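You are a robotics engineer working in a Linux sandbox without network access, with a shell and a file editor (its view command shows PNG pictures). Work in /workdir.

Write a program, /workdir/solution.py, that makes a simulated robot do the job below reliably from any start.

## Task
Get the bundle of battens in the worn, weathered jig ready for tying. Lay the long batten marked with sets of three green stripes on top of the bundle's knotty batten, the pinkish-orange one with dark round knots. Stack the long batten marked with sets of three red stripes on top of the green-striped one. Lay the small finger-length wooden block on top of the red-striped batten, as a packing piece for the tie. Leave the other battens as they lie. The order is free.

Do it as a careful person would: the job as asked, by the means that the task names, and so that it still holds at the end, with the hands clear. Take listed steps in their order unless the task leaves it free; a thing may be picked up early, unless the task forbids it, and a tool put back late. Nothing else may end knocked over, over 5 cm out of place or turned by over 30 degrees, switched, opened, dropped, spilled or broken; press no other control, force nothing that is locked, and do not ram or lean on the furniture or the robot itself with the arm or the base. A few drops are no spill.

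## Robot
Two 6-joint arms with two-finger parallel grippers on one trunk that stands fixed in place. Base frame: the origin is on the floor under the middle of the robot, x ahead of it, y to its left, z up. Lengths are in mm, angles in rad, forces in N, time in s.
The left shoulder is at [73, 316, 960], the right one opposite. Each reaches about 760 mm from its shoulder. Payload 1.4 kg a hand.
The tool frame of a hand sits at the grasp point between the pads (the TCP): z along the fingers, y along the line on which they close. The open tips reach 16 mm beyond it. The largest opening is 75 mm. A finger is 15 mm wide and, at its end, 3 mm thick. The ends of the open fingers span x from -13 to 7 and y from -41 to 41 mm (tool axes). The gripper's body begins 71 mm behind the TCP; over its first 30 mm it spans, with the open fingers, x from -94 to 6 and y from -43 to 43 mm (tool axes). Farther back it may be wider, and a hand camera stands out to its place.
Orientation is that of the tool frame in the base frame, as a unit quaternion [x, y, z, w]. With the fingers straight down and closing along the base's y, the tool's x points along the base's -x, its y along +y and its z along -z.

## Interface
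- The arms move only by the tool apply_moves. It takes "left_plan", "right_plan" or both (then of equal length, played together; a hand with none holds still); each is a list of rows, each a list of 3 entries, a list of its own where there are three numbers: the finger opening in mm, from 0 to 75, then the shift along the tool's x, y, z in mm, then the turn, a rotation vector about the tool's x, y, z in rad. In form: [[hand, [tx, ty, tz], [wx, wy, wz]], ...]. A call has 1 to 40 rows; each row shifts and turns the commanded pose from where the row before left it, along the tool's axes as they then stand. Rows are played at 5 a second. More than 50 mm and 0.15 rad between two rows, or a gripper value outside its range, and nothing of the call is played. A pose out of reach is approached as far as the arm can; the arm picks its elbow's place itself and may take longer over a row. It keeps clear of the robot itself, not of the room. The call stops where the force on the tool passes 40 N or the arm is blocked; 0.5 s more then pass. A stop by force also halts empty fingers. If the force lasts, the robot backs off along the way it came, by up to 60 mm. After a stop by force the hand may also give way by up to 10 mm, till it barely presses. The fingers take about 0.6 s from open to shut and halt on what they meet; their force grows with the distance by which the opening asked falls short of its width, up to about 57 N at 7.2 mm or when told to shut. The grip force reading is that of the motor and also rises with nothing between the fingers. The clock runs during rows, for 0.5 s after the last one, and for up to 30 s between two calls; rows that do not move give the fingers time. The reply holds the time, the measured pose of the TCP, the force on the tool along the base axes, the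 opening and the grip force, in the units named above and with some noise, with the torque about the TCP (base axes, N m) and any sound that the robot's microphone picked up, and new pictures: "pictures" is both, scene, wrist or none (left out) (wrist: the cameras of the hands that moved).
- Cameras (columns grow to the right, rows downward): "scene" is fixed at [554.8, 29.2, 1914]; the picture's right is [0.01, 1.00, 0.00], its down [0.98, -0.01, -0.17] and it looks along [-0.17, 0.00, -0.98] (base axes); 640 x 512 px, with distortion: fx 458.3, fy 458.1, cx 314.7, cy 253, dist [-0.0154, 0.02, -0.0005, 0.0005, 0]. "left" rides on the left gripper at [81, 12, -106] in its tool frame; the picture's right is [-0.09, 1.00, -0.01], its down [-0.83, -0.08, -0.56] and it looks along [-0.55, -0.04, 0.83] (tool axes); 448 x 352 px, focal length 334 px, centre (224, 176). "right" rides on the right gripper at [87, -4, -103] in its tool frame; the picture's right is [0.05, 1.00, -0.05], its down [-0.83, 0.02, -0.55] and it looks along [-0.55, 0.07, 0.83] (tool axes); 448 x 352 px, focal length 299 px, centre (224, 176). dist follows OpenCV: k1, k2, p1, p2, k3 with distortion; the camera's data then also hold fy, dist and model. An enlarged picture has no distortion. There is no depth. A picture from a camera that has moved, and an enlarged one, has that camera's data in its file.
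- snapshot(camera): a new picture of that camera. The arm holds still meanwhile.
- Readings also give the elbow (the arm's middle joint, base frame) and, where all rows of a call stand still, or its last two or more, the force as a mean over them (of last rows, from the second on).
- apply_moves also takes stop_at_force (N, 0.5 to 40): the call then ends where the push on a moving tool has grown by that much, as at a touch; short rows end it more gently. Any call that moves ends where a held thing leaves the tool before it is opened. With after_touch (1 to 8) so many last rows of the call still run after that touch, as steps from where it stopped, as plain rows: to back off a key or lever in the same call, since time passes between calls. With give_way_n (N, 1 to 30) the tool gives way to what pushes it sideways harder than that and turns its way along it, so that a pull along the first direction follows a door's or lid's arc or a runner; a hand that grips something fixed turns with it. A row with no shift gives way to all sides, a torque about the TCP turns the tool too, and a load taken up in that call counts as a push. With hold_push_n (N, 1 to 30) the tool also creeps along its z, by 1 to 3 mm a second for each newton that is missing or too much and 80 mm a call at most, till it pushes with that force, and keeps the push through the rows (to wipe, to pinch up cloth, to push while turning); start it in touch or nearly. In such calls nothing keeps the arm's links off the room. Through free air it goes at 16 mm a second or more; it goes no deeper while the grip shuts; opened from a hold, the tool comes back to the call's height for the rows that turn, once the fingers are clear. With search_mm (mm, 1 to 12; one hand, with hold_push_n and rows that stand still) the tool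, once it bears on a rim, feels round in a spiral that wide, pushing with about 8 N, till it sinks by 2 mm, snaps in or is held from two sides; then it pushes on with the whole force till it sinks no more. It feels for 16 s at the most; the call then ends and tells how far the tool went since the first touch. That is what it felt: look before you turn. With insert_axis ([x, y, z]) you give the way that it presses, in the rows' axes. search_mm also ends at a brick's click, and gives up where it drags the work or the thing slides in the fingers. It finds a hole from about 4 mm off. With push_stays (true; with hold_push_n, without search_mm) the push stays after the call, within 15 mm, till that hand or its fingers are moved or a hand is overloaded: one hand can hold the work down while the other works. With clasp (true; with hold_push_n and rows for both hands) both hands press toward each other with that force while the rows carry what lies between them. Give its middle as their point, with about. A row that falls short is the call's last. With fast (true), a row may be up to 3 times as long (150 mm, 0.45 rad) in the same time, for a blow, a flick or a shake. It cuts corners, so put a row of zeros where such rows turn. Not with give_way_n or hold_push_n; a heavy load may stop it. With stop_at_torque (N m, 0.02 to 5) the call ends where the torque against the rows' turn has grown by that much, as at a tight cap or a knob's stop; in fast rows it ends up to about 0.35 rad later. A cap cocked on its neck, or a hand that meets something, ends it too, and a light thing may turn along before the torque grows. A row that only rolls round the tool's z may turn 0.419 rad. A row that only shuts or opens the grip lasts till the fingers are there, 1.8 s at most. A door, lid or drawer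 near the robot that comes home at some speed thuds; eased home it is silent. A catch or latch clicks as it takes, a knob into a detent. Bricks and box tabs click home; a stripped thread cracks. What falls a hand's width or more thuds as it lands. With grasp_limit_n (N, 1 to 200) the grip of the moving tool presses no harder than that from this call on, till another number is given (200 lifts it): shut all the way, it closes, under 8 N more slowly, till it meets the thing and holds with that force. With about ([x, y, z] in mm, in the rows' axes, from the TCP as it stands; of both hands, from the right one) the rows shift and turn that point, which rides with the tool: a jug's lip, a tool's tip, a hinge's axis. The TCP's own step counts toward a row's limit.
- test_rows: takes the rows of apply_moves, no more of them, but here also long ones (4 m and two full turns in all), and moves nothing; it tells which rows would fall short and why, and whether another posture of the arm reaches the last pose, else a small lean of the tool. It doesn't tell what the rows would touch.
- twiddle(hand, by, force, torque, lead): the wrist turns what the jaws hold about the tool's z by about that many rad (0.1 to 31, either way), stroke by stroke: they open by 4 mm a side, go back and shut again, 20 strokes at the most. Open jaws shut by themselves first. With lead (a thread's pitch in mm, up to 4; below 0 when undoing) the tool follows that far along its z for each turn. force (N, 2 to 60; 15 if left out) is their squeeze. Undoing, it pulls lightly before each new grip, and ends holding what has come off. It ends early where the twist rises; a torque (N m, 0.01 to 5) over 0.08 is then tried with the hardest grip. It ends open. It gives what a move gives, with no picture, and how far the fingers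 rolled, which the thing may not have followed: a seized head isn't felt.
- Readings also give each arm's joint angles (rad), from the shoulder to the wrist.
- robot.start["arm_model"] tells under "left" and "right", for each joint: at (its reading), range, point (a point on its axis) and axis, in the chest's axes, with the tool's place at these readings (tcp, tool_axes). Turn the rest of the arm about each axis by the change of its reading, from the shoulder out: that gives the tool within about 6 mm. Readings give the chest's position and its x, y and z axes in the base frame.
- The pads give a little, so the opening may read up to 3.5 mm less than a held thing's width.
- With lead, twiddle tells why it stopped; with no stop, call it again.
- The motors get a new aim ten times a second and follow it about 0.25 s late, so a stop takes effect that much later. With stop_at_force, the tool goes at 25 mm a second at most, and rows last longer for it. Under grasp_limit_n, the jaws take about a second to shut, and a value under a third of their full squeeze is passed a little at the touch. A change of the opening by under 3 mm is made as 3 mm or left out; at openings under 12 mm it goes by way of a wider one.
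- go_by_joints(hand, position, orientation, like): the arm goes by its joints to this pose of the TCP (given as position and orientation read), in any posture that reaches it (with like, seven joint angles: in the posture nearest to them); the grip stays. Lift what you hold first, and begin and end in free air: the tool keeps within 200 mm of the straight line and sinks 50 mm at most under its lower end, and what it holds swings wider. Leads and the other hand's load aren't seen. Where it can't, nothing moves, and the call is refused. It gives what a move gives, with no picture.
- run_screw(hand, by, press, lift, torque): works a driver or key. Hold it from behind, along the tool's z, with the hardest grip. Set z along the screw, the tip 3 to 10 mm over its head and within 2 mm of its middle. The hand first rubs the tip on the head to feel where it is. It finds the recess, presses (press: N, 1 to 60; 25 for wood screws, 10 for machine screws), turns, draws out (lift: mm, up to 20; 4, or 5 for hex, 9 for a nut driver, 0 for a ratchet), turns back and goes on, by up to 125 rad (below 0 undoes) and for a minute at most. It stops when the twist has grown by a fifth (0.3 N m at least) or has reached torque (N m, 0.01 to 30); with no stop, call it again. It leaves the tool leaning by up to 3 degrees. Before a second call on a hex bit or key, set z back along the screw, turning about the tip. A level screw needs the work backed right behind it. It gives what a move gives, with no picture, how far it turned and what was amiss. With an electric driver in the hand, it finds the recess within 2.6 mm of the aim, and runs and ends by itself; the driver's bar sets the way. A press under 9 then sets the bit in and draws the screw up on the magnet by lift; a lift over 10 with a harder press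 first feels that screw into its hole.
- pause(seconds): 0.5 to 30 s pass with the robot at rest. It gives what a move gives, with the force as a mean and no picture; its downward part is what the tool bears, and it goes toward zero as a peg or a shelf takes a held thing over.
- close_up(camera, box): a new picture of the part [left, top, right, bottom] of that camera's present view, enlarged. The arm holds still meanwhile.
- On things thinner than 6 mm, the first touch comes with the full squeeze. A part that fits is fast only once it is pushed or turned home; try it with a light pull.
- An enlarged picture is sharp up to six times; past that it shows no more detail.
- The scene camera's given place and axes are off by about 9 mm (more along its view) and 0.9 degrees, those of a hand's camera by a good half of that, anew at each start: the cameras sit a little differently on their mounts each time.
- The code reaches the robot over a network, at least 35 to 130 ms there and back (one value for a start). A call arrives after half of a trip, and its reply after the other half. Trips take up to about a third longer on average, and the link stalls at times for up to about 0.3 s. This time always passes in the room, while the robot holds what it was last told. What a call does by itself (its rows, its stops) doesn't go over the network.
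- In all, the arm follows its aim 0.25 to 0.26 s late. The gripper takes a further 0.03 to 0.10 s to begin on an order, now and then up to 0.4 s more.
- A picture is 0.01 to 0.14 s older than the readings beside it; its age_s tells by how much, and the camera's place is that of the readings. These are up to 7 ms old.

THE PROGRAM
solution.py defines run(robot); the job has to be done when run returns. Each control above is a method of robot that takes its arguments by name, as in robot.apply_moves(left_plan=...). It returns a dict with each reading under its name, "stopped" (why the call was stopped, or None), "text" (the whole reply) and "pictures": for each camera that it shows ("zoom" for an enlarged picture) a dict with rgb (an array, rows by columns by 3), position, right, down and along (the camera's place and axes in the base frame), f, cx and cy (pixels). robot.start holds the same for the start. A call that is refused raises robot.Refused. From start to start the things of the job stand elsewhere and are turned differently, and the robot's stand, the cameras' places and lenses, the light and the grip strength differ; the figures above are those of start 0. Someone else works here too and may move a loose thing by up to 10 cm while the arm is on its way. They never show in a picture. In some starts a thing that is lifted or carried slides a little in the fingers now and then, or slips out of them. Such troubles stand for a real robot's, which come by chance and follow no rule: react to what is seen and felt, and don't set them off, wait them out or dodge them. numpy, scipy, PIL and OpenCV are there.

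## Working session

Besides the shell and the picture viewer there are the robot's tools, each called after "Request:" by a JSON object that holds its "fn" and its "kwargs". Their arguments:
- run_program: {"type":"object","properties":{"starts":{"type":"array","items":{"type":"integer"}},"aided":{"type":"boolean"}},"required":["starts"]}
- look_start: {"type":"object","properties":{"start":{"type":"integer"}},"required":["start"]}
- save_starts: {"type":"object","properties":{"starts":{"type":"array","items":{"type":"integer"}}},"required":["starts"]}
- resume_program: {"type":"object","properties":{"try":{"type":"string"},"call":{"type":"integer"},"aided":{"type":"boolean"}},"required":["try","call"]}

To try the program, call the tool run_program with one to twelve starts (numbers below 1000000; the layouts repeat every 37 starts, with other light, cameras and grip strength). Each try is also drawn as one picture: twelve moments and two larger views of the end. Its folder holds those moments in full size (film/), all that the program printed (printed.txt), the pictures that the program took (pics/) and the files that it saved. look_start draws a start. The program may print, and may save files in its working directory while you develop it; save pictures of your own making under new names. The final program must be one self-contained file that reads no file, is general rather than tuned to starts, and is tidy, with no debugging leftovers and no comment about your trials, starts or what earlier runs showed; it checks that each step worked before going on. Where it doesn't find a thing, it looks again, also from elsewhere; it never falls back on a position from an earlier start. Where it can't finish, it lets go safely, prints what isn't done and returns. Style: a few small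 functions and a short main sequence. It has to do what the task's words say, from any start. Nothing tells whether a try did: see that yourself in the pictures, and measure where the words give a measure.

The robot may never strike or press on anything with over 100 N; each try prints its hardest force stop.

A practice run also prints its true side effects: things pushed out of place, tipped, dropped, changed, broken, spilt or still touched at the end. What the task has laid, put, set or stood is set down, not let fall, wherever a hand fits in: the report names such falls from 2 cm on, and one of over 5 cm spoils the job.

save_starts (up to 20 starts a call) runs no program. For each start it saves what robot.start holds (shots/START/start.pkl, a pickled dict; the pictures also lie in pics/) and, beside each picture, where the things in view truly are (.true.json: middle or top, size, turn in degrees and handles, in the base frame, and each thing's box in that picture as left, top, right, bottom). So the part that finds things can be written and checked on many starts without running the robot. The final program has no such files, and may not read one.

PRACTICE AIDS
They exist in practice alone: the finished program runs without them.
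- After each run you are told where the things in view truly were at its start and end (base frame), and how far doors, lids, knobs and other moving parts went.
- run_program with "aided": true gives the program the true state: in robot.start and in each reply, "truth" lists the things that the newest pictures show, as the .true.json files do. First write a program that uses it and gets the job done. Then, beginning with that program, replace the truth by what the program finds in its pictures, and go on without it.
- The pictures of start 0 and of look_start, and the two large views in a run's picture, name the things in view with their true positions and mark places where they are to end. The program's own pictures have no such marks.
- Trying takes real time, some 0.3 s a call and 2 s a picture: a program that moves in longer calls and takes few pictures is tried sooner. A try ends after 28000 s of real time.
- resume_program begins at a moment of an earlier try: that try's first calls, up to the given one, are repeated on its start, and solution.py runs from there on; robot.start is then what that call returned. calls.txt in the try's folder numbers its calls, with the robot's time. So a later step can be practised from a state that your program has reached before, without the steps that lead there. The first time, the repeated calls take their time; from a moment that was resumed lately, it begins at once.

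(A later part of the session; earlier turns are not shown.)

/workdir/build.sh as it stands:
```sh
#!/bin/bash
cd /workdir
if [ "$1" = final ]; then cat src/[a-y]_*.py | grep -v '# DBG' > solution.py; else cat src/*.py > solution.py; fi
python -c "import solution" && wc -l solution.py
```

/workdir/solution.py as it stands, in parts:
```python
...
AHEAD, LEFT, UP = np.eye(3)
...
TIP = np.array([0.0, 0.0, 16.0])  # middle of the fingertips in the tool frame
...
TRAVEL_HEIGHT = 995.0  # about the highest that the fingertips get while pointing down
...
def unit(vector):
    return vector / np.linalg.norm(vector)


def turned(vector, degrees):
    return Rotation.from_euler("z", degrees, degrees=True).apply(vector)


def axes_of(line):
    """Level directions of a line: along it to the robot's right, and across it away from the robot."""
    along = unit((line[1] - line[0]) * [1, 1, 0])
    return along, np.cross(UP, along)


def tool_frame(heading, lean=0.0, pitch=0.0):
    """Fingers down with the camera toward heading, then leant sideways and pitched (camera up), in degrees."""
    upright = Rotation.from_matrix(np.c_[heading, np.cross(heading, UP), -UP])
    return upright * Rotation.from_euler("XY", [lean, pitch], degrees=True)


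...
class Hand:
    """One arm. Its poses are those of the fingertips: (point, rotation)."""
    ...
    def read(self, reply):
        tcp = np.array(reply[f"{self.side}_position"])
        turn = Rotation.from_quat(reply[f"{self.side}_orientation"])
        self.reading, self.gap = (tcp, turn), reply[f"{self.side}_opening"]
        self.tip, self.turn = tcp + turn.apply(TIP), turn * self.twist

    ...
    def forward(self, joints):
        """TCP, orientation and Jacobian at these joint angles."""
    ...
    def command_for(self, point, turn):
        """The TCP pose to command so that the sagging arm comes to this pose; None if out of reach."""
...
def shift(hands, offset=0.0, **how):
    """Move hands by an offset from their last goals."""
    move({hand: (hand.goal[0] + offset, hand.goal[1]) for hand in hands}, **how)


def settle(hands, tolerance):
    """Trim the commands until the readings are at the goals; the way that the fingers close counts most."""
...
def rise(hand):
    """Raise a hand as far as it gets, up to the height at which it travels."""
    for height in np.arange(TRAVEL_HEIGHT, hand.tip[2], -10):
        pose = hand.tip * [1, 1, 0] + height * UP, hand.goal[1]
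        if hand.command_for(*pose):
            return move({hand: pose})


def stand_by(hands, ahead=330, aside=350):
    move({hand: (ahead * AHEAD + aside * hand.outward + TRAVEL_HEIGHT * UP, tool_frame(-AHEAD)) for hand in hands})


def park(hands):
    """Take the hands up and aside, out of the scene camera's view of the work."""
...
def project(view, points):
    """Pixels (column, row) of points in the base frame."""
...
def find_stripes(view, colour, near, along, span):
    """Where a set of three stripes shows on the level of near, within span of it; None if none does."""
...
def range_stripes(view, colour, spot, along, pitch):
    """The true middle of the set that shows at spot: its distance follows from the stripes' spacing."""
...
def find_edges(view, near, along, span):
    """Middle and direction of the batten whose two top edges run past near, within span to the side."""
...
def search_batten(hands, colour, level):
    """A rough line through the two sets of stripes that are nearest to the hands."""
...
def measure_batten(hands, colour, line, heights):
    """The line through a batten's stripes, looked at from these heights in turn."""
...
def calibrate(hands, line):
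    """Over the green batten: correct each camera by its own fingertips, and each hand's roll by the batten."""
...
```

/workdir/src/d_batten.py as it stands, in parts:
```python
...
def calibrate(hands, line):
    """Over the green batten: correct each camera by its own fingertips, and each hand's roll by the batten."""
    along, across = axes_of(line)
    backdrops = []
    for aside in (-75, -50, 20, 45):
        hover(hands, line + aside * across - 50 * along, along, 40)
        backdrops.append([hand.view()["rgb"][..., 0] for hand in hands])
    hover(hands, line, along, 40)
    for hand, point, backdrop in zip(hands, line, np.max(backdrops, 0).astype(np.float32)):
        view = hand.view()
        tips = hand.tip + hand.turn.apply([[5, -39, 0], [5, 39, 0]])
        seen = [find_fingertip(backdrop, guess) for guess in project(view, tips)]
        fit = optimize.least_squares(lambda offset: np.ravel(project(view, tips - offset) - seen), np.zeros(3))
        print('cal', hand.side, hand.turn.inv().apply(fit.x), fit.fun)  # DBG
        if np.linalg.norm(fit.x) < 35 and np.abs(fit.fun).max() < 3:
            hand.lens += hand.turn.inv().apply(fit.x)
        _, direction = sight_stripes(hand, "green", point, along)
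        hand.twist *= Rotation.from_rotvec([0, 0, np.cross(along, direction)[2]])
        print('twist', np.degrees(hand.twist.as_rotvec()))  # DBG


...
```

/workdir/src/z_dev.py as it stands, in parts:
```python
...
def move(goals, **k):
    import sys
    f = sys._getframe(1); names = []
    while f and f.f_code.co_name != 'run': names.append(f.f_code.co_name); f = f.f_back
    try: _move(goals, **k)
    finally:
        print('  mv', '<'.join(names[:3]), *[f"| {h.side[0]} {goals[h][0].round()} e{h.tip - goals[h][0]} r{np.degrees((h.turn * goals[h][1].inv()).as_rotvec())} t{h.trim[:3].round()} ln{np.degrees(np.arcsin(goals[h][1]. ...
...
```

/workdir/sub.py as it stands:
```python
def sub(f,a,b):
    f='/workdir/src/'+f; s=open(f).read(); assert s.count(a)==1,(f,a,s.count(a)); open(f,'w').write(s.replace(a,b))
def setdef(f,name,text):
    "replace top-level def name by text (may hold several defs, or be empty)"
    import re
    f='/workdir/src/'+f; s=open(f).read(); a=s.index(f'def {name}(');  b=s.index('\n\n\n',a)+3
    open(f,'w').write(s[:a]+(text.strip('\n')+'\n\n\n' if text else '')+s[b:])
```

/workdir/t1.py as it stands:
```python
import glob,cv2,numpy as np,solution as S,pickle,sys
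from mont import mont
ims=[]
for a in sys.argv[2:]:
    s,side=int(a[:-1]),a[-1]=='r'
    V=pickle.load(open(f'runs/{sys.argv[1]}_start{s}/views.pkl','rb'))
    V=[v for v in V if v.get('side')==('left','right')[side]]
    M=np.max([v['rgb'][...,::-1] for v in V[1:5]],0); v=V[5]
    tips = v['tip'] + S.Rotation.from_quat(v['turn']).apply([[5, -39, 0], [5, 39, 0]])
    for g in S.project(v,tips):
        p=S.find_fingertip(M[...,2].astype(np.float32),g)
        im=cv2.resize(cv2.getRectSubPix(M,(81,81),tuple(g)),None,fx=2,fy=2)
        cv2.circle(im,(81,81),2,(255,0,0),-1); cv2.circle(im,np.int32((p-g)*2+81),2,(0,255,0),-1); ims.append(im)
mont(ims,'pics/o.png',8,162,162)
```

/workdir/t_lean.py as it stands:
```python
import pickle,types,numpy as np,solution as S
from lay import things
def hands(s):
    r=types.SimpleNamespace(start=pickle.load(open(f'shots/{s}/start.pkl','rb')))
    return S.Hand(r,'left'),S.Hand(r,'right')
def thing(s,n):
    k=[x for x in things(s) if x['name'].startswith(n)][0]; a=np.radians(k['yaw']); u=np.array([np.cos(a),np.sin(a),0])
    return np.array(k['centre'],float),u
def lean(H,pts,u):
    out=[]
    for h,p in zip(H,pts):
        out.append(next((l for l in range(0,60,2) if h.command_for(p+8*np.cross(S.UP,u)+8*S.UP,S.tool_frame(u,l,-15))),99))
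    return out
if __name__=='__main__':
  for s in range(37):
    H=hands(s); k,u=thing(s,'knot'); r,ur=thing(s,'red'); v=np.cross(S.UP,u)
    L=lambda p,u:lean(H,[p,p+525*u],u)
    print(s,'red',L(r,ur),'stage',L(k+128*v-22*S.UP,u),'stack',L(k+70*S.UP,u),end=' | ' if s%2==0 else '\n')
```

```bash
cd /workdir && python - <<'E'
from sub import *
setdef('c_see.py','find_fingertip','''
def find_fingertip(backdrop, guess):
    """Pixel of the end of the dark finger that rises into the bright backdrop near the guess."""
    column, row = np.meshgrid(np.arange(-40, 41), np.arange(-40, 41)) / np.array(4.0)
    finger = cv2.GaussianBlur(np.float32((row < 0) | (np.abs(column) > 2 + 0.5 * row)), (0, 0), 3)
    patch = cv2.resize(cv2.getRectSubPix(backdrop, (81, 81), tuple(guess)), None, fx=4, fy=4)
    corner = cv2.minMaxLoc(cv2.matchTemplate(np.log(patch + 8), finger, cv2.TM_CCOEFF_NORMED))[3]
    return guess + (np.array(corner) + 40.5) / 4 - 40.5
''')
E
./build.sh; python t1.py 012 35l 22l 22r 27r 21l 21r 14r 31l 5l 5r 6l 6r 14l 18l 18r 26l 26r 27l 31r 35r
cat src/[a-d]_*.py > solution.py; cat >> solution.py <<'E'
def run(robot):
    hands = Hand(robot, "left"), Hand(robot, "right")
    green = measure_batten(hands, "green", search_batten(hands, "green", TRAVEL_HEIGHT - 100), (95,))
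    calibrate(hands, green)
    green = measure_batten(hands, "green", green, (45,))
    along, across = axes_of(green)
    h = hands[1]; P = green[1]
    park(hands[:1])
    data = []
    def rec(tag):
        r = robot.pause(seconds=0.5)
        data.append(dict(tag=tag, tcp=r['right_position'], quat=r['right_orientation'], q=r['right_joint angles'], lens=h.lens, P=P, along=along,
                         view=robot.snapshot(camera='right')['pictures']['right']))
    def pose(pt, head, p):
        for l in (0, 5, -5, 10, -10, 15, -15, 20, -20, 25, -25, 30, -30):
            T = tool_frame(head, l, p)
            if h.command_for(pt + 8 * across + 8 * UP, T) and h.command_for(pt, T): return pt, T
    for a, ps in ((0, (-15, 15)), (-90, (-15,)), (-180, (-15, 15, 35))):
        head = turned(along, a)
        for p in ps:
            for ht in (45, 100):
                q = pose(P + ht * (UP + head * np.tan(np.radians(25 - p))), head, p)
                if q: move({h: q}, opening=75); rec(('view', a, p, ht))
            if a != -90 and p != 15:
                move({h: pose(P + 30 * UP, head, p)}, opening=0)
                settle([h], 2)
                while h.tip[2] < h.goal[0][2] + 12: shift([h], -8 * UP, speed=4)
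                rec(('touch', a, p, 0))
                move({h: pose(P + 50 * UP, head, p)})
    pickle.dump(data, open('data.pkl', 'wb'))
    park(hands)


E
cat src/z_dev.py >> solution.py
```

```text
578 solution.py
```

View /workdir/pics/o.png

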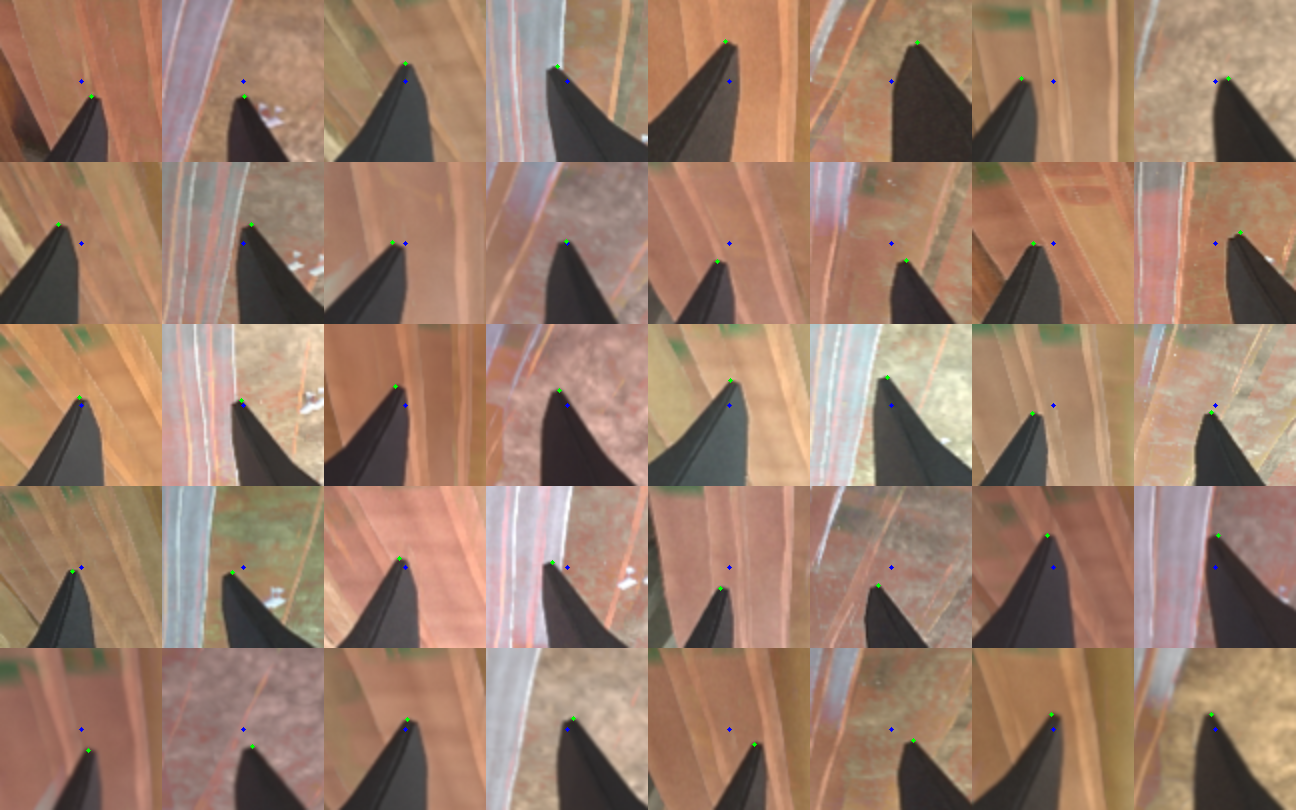

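Request:
{"fn": "run_program", "kwargs": {"starts": [27,26,18,6]}}

```text
start 27: the program ran to its end; ended at 55 s after 57 calls; force stops 0; side effects: none; picture: runs/013_start27/film.png
truly, at the start (base frame, mm): green-marked batten middle [488.0, 441.0, 882.0], turned -91.0 degrees; knotty batten middle [419.0, 429.0, 860.0], turned -91.0 degrees; red-marked batten middle [537.0, 456.0, 838.0], turned -91.0 degrees; short batten end middle [489.0, -494.0, 778.0], turned -14.0 degrees; wooden batten middle [419.0, 433.0, 838.0], turned -91.0 degrees; wooden batten middle [452.0, 432.0, 860.0], turned -91.0 degrees; wooden batten middle [452.0, 429.0, 838.0], turned -91.0 degrees; wooden batten middle [485.0, 443.0, 860.0], turned -91.0 degrees; wooden batten middle [485.0, 424.0, 838.0], turned -91.0 degrees
truly, at the end (base frame, mm): green-marked batten middle [488.0, 441.0, 882.0], turned -91.0 degrees; knotty batten middle [419.0, 429.0, 860.0], turned -91.0 degrees; red-marked batten middle [537.0, 456.0, 838.0], turned -91.0 degrees; short batten end middle [489.0, -494.0, 778.0], turned -14.0 degrees; wooden batten middle [419.0, 433.0, 838.0], turned -91.0 degrees; wooden batten middle [452.0, 432.0, 860.0], turned -91.0 degrees; wooden batten middle [452.0, 429.0, 838.0], turned -91.0 degrees; wooden batten middle [485.0, 443.0, 860.0], turned -91.0 degrees; wooden batten middle [485.0, 424.0, 838.0], turned -91.0 degrees
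EXC opped: {reply['stopped'] or 'it fell short'}")
<run_path>.Failed: a move was stopped: it fell short

start 26: the program ran to its end; ended at 51 s after 53 calls; force stops 0; side effects: none; picture: runs/013_start26/film.png
truly, at the start (base frame, mm): green-marked batten middle [476.0, 432.0, 879.0], turned -83.0 degrees; knotty batten middle [410.0, 412.0, 857.0], turned -84.0 degrees; red-marked batten middle [537.0, 431.0, 835.0], turned -83.0 degrees; short batten end middle [711.0, -272.0, 775.0], turned 10.0 degrees; wooden batten middle [409.0, 416.0, 835.0], turned -84.0 degrees; wooden batten middle [442.0, 419.0, 857.0], turned -84.0 degrees; wooden batten middle [442.0, 415.0, 835.0], turned -84.0 degrees; wooden batten middle [473.0, 434.0, 857.0], turned -84.0 degrees; wooden batten middle [475.0, 415.0, 835.0], turned -84.0 degrees
truly, at the end (base frame, mm): green-marked batten middle [476.0, 433.0, 879.0], turned -83.0 degrees; knotty batten middle [410.0, 412.0, 857.0], turned -84.0 degrees; red-marked batten middle [537.0, 431.0, 835.0], turned -83.0 degrees; short batten end middle [711.0, -272.0, 775.0], turned 10.0 degrees; wooden batten middle [409.0, 416.0, 835.0], turned -84.0 degrees; wooden batten middle [442.0, 419.0, 857.0], turned -84.0 degrees; wooden batten middle [442.0, 415.0, 835.0], turned -84.0 degrees; wooden batten middle [473.0, 434.0, 857.0], turned -84.0 degrees; wooden batten middle [475.0, 415.0, 835.0], turned -84.0 degrees
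EXC opped: {reply['stopped'] or 'it fell short'}")
<run_path>.Failed: a move was stopped: it fell short

start 18: the program ran to its end; ended at 47 s after 52 calls; force stops 0; side effects: none; picture: runs/013_start18/film.png
truly, at the start (base frame, mm): green-marked batten middle [539.0, 417.0, 885.0], turned -90.0 degrees; knotty batten middle [471.0, 404.0, 863.0], turned -91.0 degrees; red-marked batten middle [630.0, 445.0, 841.0], turned -90.0 degrees; short batten end middle [426.0, -171.0, 781.0], turned -130.0 degrees; wooden batten middle [471.0, 408.0, 841.0], turned -91.0 degrees; wooden batten middle [503.0, 407.0, 863.0], turned -91.0 degrees; wooden batten middle [503.0, 404.0, 841.0], turned -91.0 degrees; wooden batten middle [536.0, 418.0, 863.0], turned -91.0 degrees; wooden batten middle [536.0, 400.0, 841.0], turned -91.0 degrees
truly, at the end (base frame, mm): green-marked batten middle [539.0, 417.0, 885.0], turned -90.0 degrees; knotty batten middle [471.0, 404.0, 863.0], turned -91.0 degrees; red-marked batten middle [630.0, 445.0, 841.0], turned -90.0 degrees; short batten end middle [426.0, -171.0, 781.0], turned -130.0 degrees; wooden batten middle [471.0, 408.0, 841.0], turned -91.0 degrees; wooden batten middle [503.0, 407.0, 863.0], turned -91.0 degrees; wooden batten middle [536.0, 418.0, 863.0], turned -91.0 degrees; wooden batten middle [536.0, 400.0, 841.0], turned -91.0 degrees
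EXC opped: {reply['stopped'] or 'it fell short'}")
<run_path>.Failed: a move was stopped: it fell short

start 6: the program ran to its end; ended at 60 s after 62 calls; force stops 0; side effects: none; picture: runs/013_start6/film.png
truly, at the start (base frame, mm): green-marked batten middle [531.0, 343.0, 882.0], turned -96.0 degrees; knotty batten middle [462.0, 338.0, 860.0], turned -97.0 degrees; red-marked batten middle [590.0, 328.0, 838.0], turned -96.0 degrees; short batten end middle [417.0, -297.0, 778.0], turned 78.0 degrees; wooden batten middle [462.0, 342.0, 838.0], turned -97.0 degrees; wooden batten middle [495.0, 338.0, 860.0], turned -97.0 degrees; wooden batten middle [494.0, 334.0, 838.0], turned -97.0 degrees; wooden batten middle [529.0, 345.0, 860.0], turned -97.0 degrees; wooden batten middle [527.0, 327.0, 838.0], turned -97.0 degrees
truly, at the end (base frame, mm): green-marked batten middle [531.0, 343.0, 882.0], turned -96.0 degrees; knotty batten middle [462.0, 338.0, 860.0], turned -97.0 degrees; red-marked batten middle [590.0, 328.0, 838.0], turned -96.0 degrees; short batten end middle [417.0, -297.0, 778.0], turned 78.0 degrees; wooden batten middle [462.0, 342.0, 838.0], turned -97.0 degrees; wooden batten middle [495.0, 338.0, 860.0], turned -97.0 degrees; wooden batten middle [494.0, 334.0, 838.0], turned -97.0 degrees; wooden batten middle [529.0, 345.0, 860.0], turned -97.0 degrees; wooden batten middle [527.0, 327.0, 838.0], turned -97.0 degrees
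EXC                                       ~~~~~~~~^^^
TypeError: 'NoneType' object is not subscriptable
```

```bash
cd /workdir && grep -h 'short by' runs/013_start*/log.txt | cut -c1-330; python - <<'E'
s=open('solution.py').read()
s=s.replace('''        head = turned(along, a)
        for p in ps:''','''        head = turned(along, a)
        rise(h); stand_by([h]); move({h: (h.goal[0], tool_frame(head))})
        for p in ps:''').replace('-30):','-30, 40, -40):').replace('if a != -90 and p != 15:','if a != -90 and p != 15 and pose(P + 50 * UP, head, p):').replace('[5, -39, 0], [5, 39, 0]','[5, -39.5, 0], [5, 39.5, 0]')
s=s.replace("""                if q: move({h: q}, opening=75); rec(('view', a, p, ht))""","""                if q: move({h: q}, opening=75); rec(('view', a, p, ht)); pickle.dump(data, open('data.pkl', 'wb'))""")
open('solution.py','w').write(s)
from sub import *
sub('d_batten.py','[5, -39, 0], [5, 39, 0]','[5, -39.5, 0], [5, 39.5, 0]')
E
```

```text
right hand out of reach, approached as far as the arm can: row 5 (row 5: joint 4 at its end (1 is at the shoulder); short by 1.0 mm and 0.052 rad)  mv  | r [ 507. -104.  951.] e[37.4  2.7 -0. ] r[-35.1  -7.2  54.6] t[0. 0. 0.] ln5 g74.9
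right hand out of reach, approached as far as the arm can: row 4 (row 4: joint 4 at its end (1 is at the shoulder); short by 2.0 mm and 0.052 rad)  mv  | r [503. -78. 928.] e[ 28.9 -10.1  39.4] r[-33.7  -5.3  58.7] t[0. 0. 0.] ln0 g74.6
right hand out of reach, approached as far as the arm can: row 3 (row 3: joint 4 at its end (1 is at the shoulder); short by 2.0 mm and 0.07 rad)  mv  | r [459. -79. 958.] e[55.2  5.  48.8] r[-35.6  -9.3  60.5] t[0. 0. 0.] ln-0 g75.1
```

Request:
{"fn": "run_program", "kwargs": {"starts": [27,26,18,6]}}

```text
start 27: the program ran to its end; ended at 105 s after 92 calls; force stops 0; side effects: none; picture: runs/014_start27/film.png
truly, at the start (base frame, mm): green-marked batten middle [488.0, 441.0, 882.0], turned -91.0 degrees; knotty batten middle [419.0, 429.0, 860.0], turned -91.0 degrees; red-marked batten middle [537.0, 456.0, 838.0], turned -91.0 degrees; short batten end middle [489.0, -494.0, 778.0], turned -14.0 degrees; wooden batten middle [419.0, 433.0, 838.0], turned -91.0 degrees; wooden batten middle [452.0, 432.0, 860.0], turned -91.0 degrees; wooden batten middle [452.0, 429.0, 838.0], turned -91.0 degrees; wooden batten middle [485.0, 443.0, 860.0], turned -91.0 degrees; wooden batten middle [485.0, 424.0, 838.0], turned -91.0 degrees
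truly, at the end (base frame, mm): green-marked batten middle [488.0, 441.0, 882.0], turned -91.0 degrees; knotty batten middle [419.0, 429.0, 860.0], turned -91.0 degrees; red-marked batten middle [537.0, 456.0, 838.0], turned -91.0 degrees; short batten end middle [489.0, -494.0, 778.0], turned -14.0 degrees; wooden batten middle [419.0, 433.0, 838.0], turned -91.0 degrees; wooden batten middle [452.0, 432.0, 860.0], turned -91.0 degrees; wooden batten middle [452.0, 429.0, 838.0], turned -91.0 degrees; wooden batten middle [485.0, 443.0, 860.0], turned -91.0 degrees; wooden batten middle [485.0, 424.0, 838.0], turned -91.0 degrees
EXC opped: {reply['stopped'] or 'it fell short'}")
<run_path>.Failed: a move was stopped: it fell short

start 26: the program ran to its end; ended at 122 s after 103 calls; force stops 0; side effects: none; picture: runs/014_start26/film.png
truly, at the start (base frame, mm): green-marked batten middle [476.0, 432.0, 879.0], turned -83.0 degrees; knotty batten middle [410.0, 412.0, 857.0], turned -84.0 degrees; red-marked batten middle [537.0, 431.0, 835.0], turned -83.0 degrees; short batten end middle [711.0, -272.0, 775.0], turned 10.0 degrees; wooden batten middle [409.0, 416.0, 835.0], turned -84.0 degrees; wooden batten middle [442.0, 419.0, 857.0], turned -84.0 degrees; wooden batten middle [442.0, 415.0, 835.0], turned -84.0 degrees; wooden batten middle [473.0, 434.0, 857.0], turned -84.0 degrees; wooden batten middle [475.0, 415.0, 835.0], turned -84.0 degrees
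truly, at the end (base frame, mm): green-marked batten middle [476.0, 433.0, 879.0], turned -83.0 degrees; knotty batten middle [410.0, 412.0, 857.0], turned -84.0 degrees; red-marked batten middle [537.0, 431.0, 835.0], turned -83.0 degrees; short batten end middle [711.0, -272.0, 775.0], turned 10.0 degrees; wooden batten middle [409.0, 416.0, 835.0], turned -84.0 degrees; wooden batten middle [442.0, 419.0, 857.0], turned -84.0 degrees; wooden batten middle [442.0, 415.0, 835.0], turned -84.0 degrees; wooden batten middle [473.0, 434.0, 857.0], turned -84.0 degrees; wooden batten middle [475.0, 415.0, 835.0], turned -84.0 degrees
EXC opped: {reply['stopped'] or 'it fell short'}")
<run_path>.Failed: a move was stopped: it fell short

start 18: the program ran to its end; ended at 100 s after 93 calls; force stops 0; side effects: none; picture: runs/014_start18/film.png
truly, at the start (base frame, mm): green-marked batten middle [539.0, 417.0, 885.0], turned -90.0 degrees; knotty batten middle [471.0, 404.0, 863.0], turned -91.0 degrees; red-marked batten middle [630.0, 445.0, 841.0], turned -90.0 degrees; short batten end middle [426.0, -171.0, 781.0], turned -130.0 degrees; wooden batten middle [471.0, 408.0, 841.0], turned -91.0 degrees; wooden batten middle [503.0, 407.0, 863.0], turned -91.0 degrees; wooden batten middle [503.0, 404.0, 841.0], turned -91.0 degrees; wooden batten middle [536.0, 418.0, 863.0], turned -91.0 degrees; wooden batten middle [536.0, 400.0, 841.0], turned -91.0 degrees
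truly, at the end (base frame, mm): green-marked batten middle [539.0, 417.0, 885.0], turned -90.0 degrees; knotty batten middle [471.0, 404.0, 863.0], turned -91.0 degrees; red-marked batten middle [630.0, 445.0, 841.0], turned -90.0 degrees; short batten end middle [426.0, -171.0, 781.0], turned -130.0 degrees; wooden batten middle [471.0, 408.0, 841.0], turned -91.0 degrees; wooden batten middle [503.0, 407.0, 863.0], turned -91.0 degrees; wooden batten middle [537.0, 418.0, 863.0], turned -91.0 degrees; wooden batten middle [536.0, 400.0, 841.0], turned -91.0 degrees
EXC opped: {reply['stopped'] or 'it fell short'}")
<run_path>.Failed: a move was stopped: it fell short

start 6: the program ran to its end; ended at 105 s after 95 calls; force stops 0; side effects: none; picture: runs/014_start6/film.png
truly, at the start (base frame, mm): green-marked batten middle [531.0, 343.0, 882.0], turned -96.0 degrees; knotty batten middle [462.0, 338.0, 860.0], turned -97.0 degrees; red-marked batten middle [590.0, 328.0, 838.0], turned -96.0 degrees; short batten end middle [417.0, -297.0, 778.0], turned 78.0 degrees; wooden batten middle [462.0, 342.0, 838.0], turned -97.0 degrees; wooden batten middle [495.0, 338.0, 860.0], turned -97.0 degrees; wooden batten middle [494.0, 334.0, 838.0], turned -97.0 degrees; wooden batten middle [529.0, 345.0, 860.0], turned -97.0 degrees; wooden batten middle [527.0, 327.0, 838.0], turned -97.0 degrees
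truly, at the end (base frame, mm): green-marked batten middle [531.0, 343.0, 882.0], turned -96.0 degrees; knotty batten middle [462.0, 338.0, 860.0], turned -97.0 degrees; red-marked batten middle [590.0, 328.0, 838.0], turned -96.0 degrees; short batten end middle [417.0, -297.0, 778.0], turned 78.0 degrees; wooden batten middle [462.0, 342.0, 838.0], turned -97.0 degrees; wooden batten middle [495.0, 338.0, 860.0], turned -97.0 degrees; wooden batten middle [494.0, 334.0, 838.0], turned -97.0 degrees; wooden batten middle [529.0, 345.0, 860.0], turned -97.0 degrees; wooden batten middle [527.0, 327.0, 838.0], turned -97.0 degrees
EXC opped: {reply['stopped'] or 'it fell short'}")
<run_path>.Failed: a move was stopped: it fell short
```

```bash
cd /workdir && grep -h 'short by' runs/014_start*/log.txt | cut -c50-330; cat > t4.py <<'E'
import numpy as np,solution as S,pickle,sys
from solution import *
from t_lean import thing,hands
for s in (27,26,18,6):
    D=pickle.load(open(f'runs/014_start{s}/data.pkl','rb')); g,u=thing(s,'green'); w=np.cross(UP,u); h=hands(s)[1]
    P0=g+525*u+11*UP; B=np.c_[u,w,UP]
    def pose(d,o,tw):
        e=h.forward(np.array(d['q']))[2]@o; R=Rotation.from_quat(d['quat']); tcp=np.array(d['tcp'])
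        T=Rotation.from_rotvec(e[3:])*R*Rotation.from_rotvec(tw); F=T*R.inv()
        v=dict(d['view']); v.update({a:F.apply(v[a]) for a in('right','down','along')}); v['position']=tcp+e[:3]+F.apply(v['position']-tcp)+T.apply(d['lens'])
        return v,tcp+e[:3]+T.apply(TIP),T
    obs=[]
    for d in D:
        v,tip,T=pose(d,np.zeros(7),np.zeros(3))
        if d['tag'][0]=='touch': obs.append((d,None)); continue
        p=find_stripes(v,'green',d['P'],u,50); p=None if p is None else range_stripes(v,'green',p,u,15.9)
        if p is None: continue
        p,di=find_edges(v,p,u*(1 if d['tag'][1]>-100 else -1),3); di=di*np.sign(di@u)
        obs.append((d,project(v,np.array([p-15.9*di,p+15.9*di]))))
    def res(o,tw,P,sp=15.9):
        r=[]
        for d,px in obs:
            v,tip,T=pose(d,o,tw)
            if px is None: r.append([0,0,tip[2]-5.5*abs(T.apply([1,0,0])[2])-P0[2]-P[2],0]); continue
            ray=np.array(v['along'])+np.outer((px[:,0]-v['cx'])/v['f'],v['right'])+np.outer((px[:,1]-v['cy'])/v['f'],v['down']); ray/=-ray[:,2:]
            q=v['position']+ray*2*sp/np.linalg.norm(ray[1]-ray[0])
            r.append(np.r_[(q.mean(0)-P0)@B-P,np.degrees(unit(q[1]-q[0])@w)])
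        return np.array(r)
    z=np.zeros
    M={'none':(3,lambda x:res(z(7),z(3),x)),'tool':(6,lambda x:res(z(7),np.radians(x[3:]),x[:3])),'wrist':(6,lambda x:res(np.radians(np.r_[z(4),x[3:]]),z(3),x[:3])),
       'both':(9,lambda x:res(np.radians(np.r_[z(4),x[3:6]]),np.radians([x[6],x[7],0]),x[:3],15.9+x[8]))}
    for k,(n,f) in M.items():
        r=optimize.least_squares(lambda x:f(x).ravel(),z(n)); print(s,k,r.x,'rms',np.sqrt((f(r.x)**2).mean(0)))
        if s==27 and k in('none','wrist'): print(*[f"{o[0]['tag'][1:]}{e}" for o,e in zip(obs,f(r.x))])
E
python t4.py | tr -s ' '
```

```text
 arm can: row 3 (row 3: joint 4 at its end (1 is at the shoulder); short by 22.0 mm and 0.122 rad)  mv stand_by<park | l [330. 350. 995.] e[-127.1  135.2    0.4] r[0.1 0.6 0. ] t[0. 0. 0.] ln0 g74.9 | r [ 330. -350.  995.] e[200.8 214.6  -5.4] r[ 29.6  16.7 -71.1] t[0. 0. 0.] ln0 
 arm can: row 2 (row 2: joint 4 at its end (1 is at the shoulder); short by 18.0 mm and 0.087 rad)  mv stand_by<park | l [330. 350. 995.] e[-135.3  145.5    0.9] r[ 0.3  0.5 -0.1] t[0. 0. 0.] ln0 g75.0 | r [ 330. -350.  995.] e[198.9 256.4 -24.9] r[ 28.4  20.9 -70.1] t[0. 0. 0.] l
 arm can: row 4 (row 4: joint 4 at its end (1 is at the shoulder); short by 12.0 mm and 0.07 rad)  mv stand_by<park | l [330. 350. 995.] e[-114.5  123.8   -2.1] r[-0.1  0.3 -0.1] t[0. 0. 0.] ln0 g75.1 | r [ 330. -350.  995.] e[144.6 210.3  -7.5] r[ 24.6  16.  -63.5] t[0. 0. 0.] ln
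 arm can: row 5 (row 5: joint 4 at its end (1 is at the shoulder); short by 15.0 mm and 0.122 rad)  mv stand_by<park | l [330. 350. 995.] e[-111.3  112.8   -1.7] r[0.  0.3 0. ] t[0. 0. 0.] ln0 g75.0 | r [ 330. -350.  995.] e[104.  134.1   0. ] r[ 22.3  19.3 -68.5] t[0. 0. 0.] ln0 
27 none [-13.1 16.5 12.9] rms [7. 3.8 6.3 4. ]
(0, -15, 45)[ 4.8 -4.2 9.4 -4. ] (0, -15, 100)[ 8.3 1.3 15. -4.5] (0, -15, 0)[ 0. 0. -2.5 0. ] (0, 15, 45)[-7.9 -7.3 -3.4 -4. ] (0, 15, 100)[-11.4 -1.4 0.5 -2.5] (-90, -15, 45)[-5.8 4.6 -1.9 -7.5] (-90, -15, 100)[-10. -1. 3.4 -7.5] (-180, 15, 45)[ 3.9 1.4 -6.9 -2.5] (-180, 15, 100)[ 0.1 7.2 -6.1 -3. ] (-180, 35, 45)[ 9.8 -3.6 -4.7 -2. ] (-180, 35, 100)[ 8.2 2.9 -3.7 -1. ] (-180, 35, 0)[0. 0. 0.8 0. ]
27 tool [-14.3 16.2 8.1 2.8 3.1 -3.7] rms [3.6 3.5 3.5 1.7]
27 wrist [ 2.2 -12. 3.6 6.1 0.8 -3.3] rms [1.7 2.9 1.8 0.9]
(0, -15, 45)[-3.3 -3.5 1.2 -1.2] (0, -15, 100)[-1.8 -4.2 1.3 -1.7] (0, -15, 0)[0. 0. 2.2 0. ] (0, 15, 45)[-1. 1.1 -1.1 -0.1] (0, 15, 100)[-0.6 3.5 -0. 1.4] (-90, -15, 45)[ 0.6 5.8 -1.7 -0.1] (-90, -15, 100)[-1.9 -1.9 -1.8 -0.3] (-180, 15, 45)[ 1.8 -0.4 -1.9 0.6] (-180, 15, 100)[ 1.4 2.9 -1.7 0.2] (-180, 35, 45)[ 2.7 -2.9 -0.7 0.5] (-180, 35, 100)[ 2. -0.4 -0.1 1.5] (-180, 35, 0)[0. 0. 4.3 0. ]
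27 both [ 3.5 -10.4 6.5 5.8 1.2 -3.3 0.4 0.2 -0.3] rms [1. 2.6 0.9 1. ]
26 none [-7.2 4. -0.7] rms [4. 3.2 5.2 1.4]
26 tool [-7.4 4. -0.6 -0.5 -0.1 -0.3] rms [4. 3. 5.2 1.2]
26 wrist [-14.3 -14.9 -1.3 3. -3.4 -1. ] rms [1.2 1.5 1.6 0.8]
26 both [-12. -16.7 0.7 3.3 -3. -1.2 -0.4 -0.2 -0.3] rms [0.8 0.9 0.6 0.8]
18 none [-3.5 6.5 8.3] rms [4.3 4. 4.7 4.6]
18 tool [-5.7 6.9 4.3 2.4 2.2 -3.6] rms [3.1 3.4 1.9 1.4]
18 wrist [ -0.9 -16.6 2.4 4.5 -0.9 -4.4] rms [2.1 3.1 1.6 0.5]
18 both [ -0.2 -13.3 5.5 3.7 -0.5 -4.4 0.5 0.6 -0.3] rms [1.5 2.3 0.8 0.7]
6 none [-5.1 0.8 0.5] rms [2.4 1.8 2.1 1.2]
6 tool [-5.8 0.5 -1.1 0.4 1.3 0.1] rms [1.4 1.4 1.7 1.1]
6 wrist [ -0.9 -10.9 -1.4 2.4 0.2 0.4] rms [0.9 1.5 1.4 1. ]
6 both [-0.3 -9.6 0.6 2. 0.4 0.4 0.1 0.3 -0.2] rms [0.5 0.8 0.6 1. ]
```

```bash
cd /workdir && python - <<'E'
s=open('t4.py').read()
s=s[:s.index("    M={")].replace('sp=15.9','sp=15.6')+'''
    sig=np.array([.7,.7,.01,.7,2.5,2.5,2.5])
    tags=[o[0]['tag'] for o in obs]
    r=optimize.least_squares(lambda x:np.r_[res(np.radians(x*sig),z(3),z(3)).ravel(),.3*x],z(7)); print(s,'true',r.x*sig,np.sqrt((res(np.radians(r.x*sig),z(3),z(3))**2).mean(0)))
    for name,sel in (('2v+t',lambda t:t[1]==0 and t[2]==-15),('4v',lambda t:t[1]==0 and t[3]),('4v+t',lambda t:t[1]==0),('6v',lambda t:t[1]>-100 and t[3]),('all',lambda t:1)):
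        m=np.array([bool(sel(t)) for t in tags])
        f=lambda x:res(np.radians(x[3:]*sig),z(3),x[:3])
        r=optimize.least_squares(lambda x:np.r_[f(x)[m].ravel(),x[3:]],z(10)); R=f(r.x)
        print('  ',name,r.x[:3],r.x[3:]*sig,'rms',np.sqrt((R**2).mean(0)),'first',R[0],'touch',R[[t[0]=='touch' for t in tags],2])
'''
open('t5.py','w').write(s)
E
python t5.py | tr -s ' '
```

```text
27 true [ 0. 3.7 -0. -4.7 7.3 1.6 -3.5] [2.4 2.1 0.9 1. ]
 2v+t [ 0.6 -7.1 4.5] [ 0.3 0.2 -0. 0.4 4.3 1.7 -4.5] rms [2. 3.3 1.3 1.5] first [-1.3 -0.1 0.1 0. ] touch [-0.2 -0.8]
 4v [ 3.4 -1.2 2.9] [-0.4 0.8 -0. -0.1 4.3 1.5 -4.6] rms [2.5 2.5 1.5 1.2] first [-0.4 -1.8 -0.1 -0.5] touch [-1. -1.]
 4v+t [ 4. -0.6 1.8] [-0.5 0.9 -0. -0.1 4.2 1.5 -4.7] rms [2.5 2.5 1.3 1.2] first [-0.5 -1.7 0. -0.5] touch [-0.7 -0.8]
 6v [ 1.8 -0.9 0.7] [-0.2 1. -0. -0.1 4.2 1.7 -4. ] rms [2.8 2.5 1.4 1. ] first [-0.3 -2.4 -0.3 -0.9] touch [-0.6 -1.2]
 all [ 4. -10.9 7.4] [-0. 0.4 0. -0.9 6.7 1.2 -3.3] rms [1.2 2.6 0.8 0.9] first [-1.9 -2.7 0.3 -1.3] touch [-0.2 0.7]
26 true [-1.8 1.9 -0. -3. 3. -3.2 -3.1] [1.6 1.2 0.8 0.8]
 2v+t [-11.8 -12.5 0.2] [-0.1 -0. 0. 0.2 2.5 -2.8 -1.3] rms [0.9 1.1 0.8 0.8] first [-1. -0.4 0.2 0.2] touch [-0.1 0.3 0.4]
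 4v [-11.1 -15.1 2.5] [-0.2 -0.2 -0. 0.1 3.1 -3.3 -1.4] rms [0.9 1. 0.8 0.8] first [-0.9 -0.4 0.2 0.3] touch [-1.3 -0.9 0.7]
 4v+t [ -9.9 -14. 1.6] [-0.3 -0.1 0. 0. 3. -3.2 -1.6] rms [0.8 1.1 0.7 0.8] first [-1. -0.4 0.4 0.4] touch [-0.9 -0.6 0.9]
 6v [-11. -14. 0.3] [-0.2 0.1 0. 0.1 2.9 -3.2 -1.6] rms [0.8 1.1 0.6 0.8] first [-0.9 -0.4 0.2 0.5] touch [-0.8 -0.5 0.8]
 all [-10.7 -14.4 3.9] [-0.2 -0.2 0. -0.3 3.2 -3. -1.3] rms [0.8 1. 0.6 0.8] first [-1.1 -0.1 0. 0.2] touch [-0.7 -0.3 0.4]
18 true [-0.4 3.1 0. -4. 4.1 -0.3 -5.5] [3. 2.4 1.5 0.8]
 2v+t [ -0.1 -23.2 2.9] [ 0. -0.1 -0. 0.2 5. -0.5 -4.8] rms [2. 3.7 1.4 0.8] first [-1.1 -0.9 -0.1 -0.9] touch [-0.1 1.8]
 4v [ -0.7 -17.2 4.1] [ 0. -0. 0. 0.1 4. -0.3 -5.1] rms [2.1 3.2 0.8 0.8] first [-0.9 -1.5 -0.1 -0.7] touch [-0.5 0.2]
 4v+t [ -0.3 -16.8 3.6] [ 0. 0. 0. 0.1 3.9 -0.3 -5.2] rms [2.1 3.2 0.9 0.9] first [-1. -1.5 -0. -0.7] touch [-0.3 0.3]
 6v [ 0.3 -14.9 9.3] [-0. -0.2 -0. -0.5 4.5 -0.4 -4.9] rms [1.8 2.6 0.7 0.6] first [-1. -3.1 0.1 -0.9] touch [-1.1 -0.3]
 all [ 2.6 -16. 11.9] [-0.1 -0.6 -0. -0.4 4.8 -0.3 -4.7] rms [1.4 2.6 0.6 0.6] first [-1.9 -3.6 0.1 -1.2] touch [-0.9 -0.1]
6 true [-0.3 1.3 -0. -1.5 1.6 0.7 -0.1] [1.7 1.2 1.4 1. ]
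 2v+t [ 2.1 -11.4 -0.7] [-0.1 0.1 -0. 0.2 2.3 0.8 0.7] rms [0.7 0.8 0.9 1. ] first [-0.7 -0.1 0.3 0.6] touch [-0.1 -0.8]
 4v [ 1.3 -12.2 1.2] [-0.1 0. -0. 0.2 2.3 0.4 0.6] rms [0.7 0.9 1.2 1. ] first [-0.7 0.1 -0.1 0.8] touch [-1.8 -1.5]
 4v+t [ 1.7 -11.9 -0.6] [-0.1 0.2 -0. 0.2 2.3 0.5 0.6] rms [0.6 0.8 0.8 1. ] first [-0.8 0. 0.1 0.8] touch [-1.3 -1.1]
 6v [ 2.2 -9.3 -2.7] [-0.2 0.3 0. 0.6 1.5 0.6 0.2] rms [0.5 0.7 0.9 0.9] first [-0.6 -0.3 -0.1 1. ] touch [-1.4 -1.2]
 all [ 1.3 -11.1 -5.9] [-0.1 0.6 0. 0.6 1.7 0.5 0.4] rms [0.5 0.7 0.6 0.9] first [-0.7 -0.2 0.3 0.9] touch [-0.9 -0.4]
```

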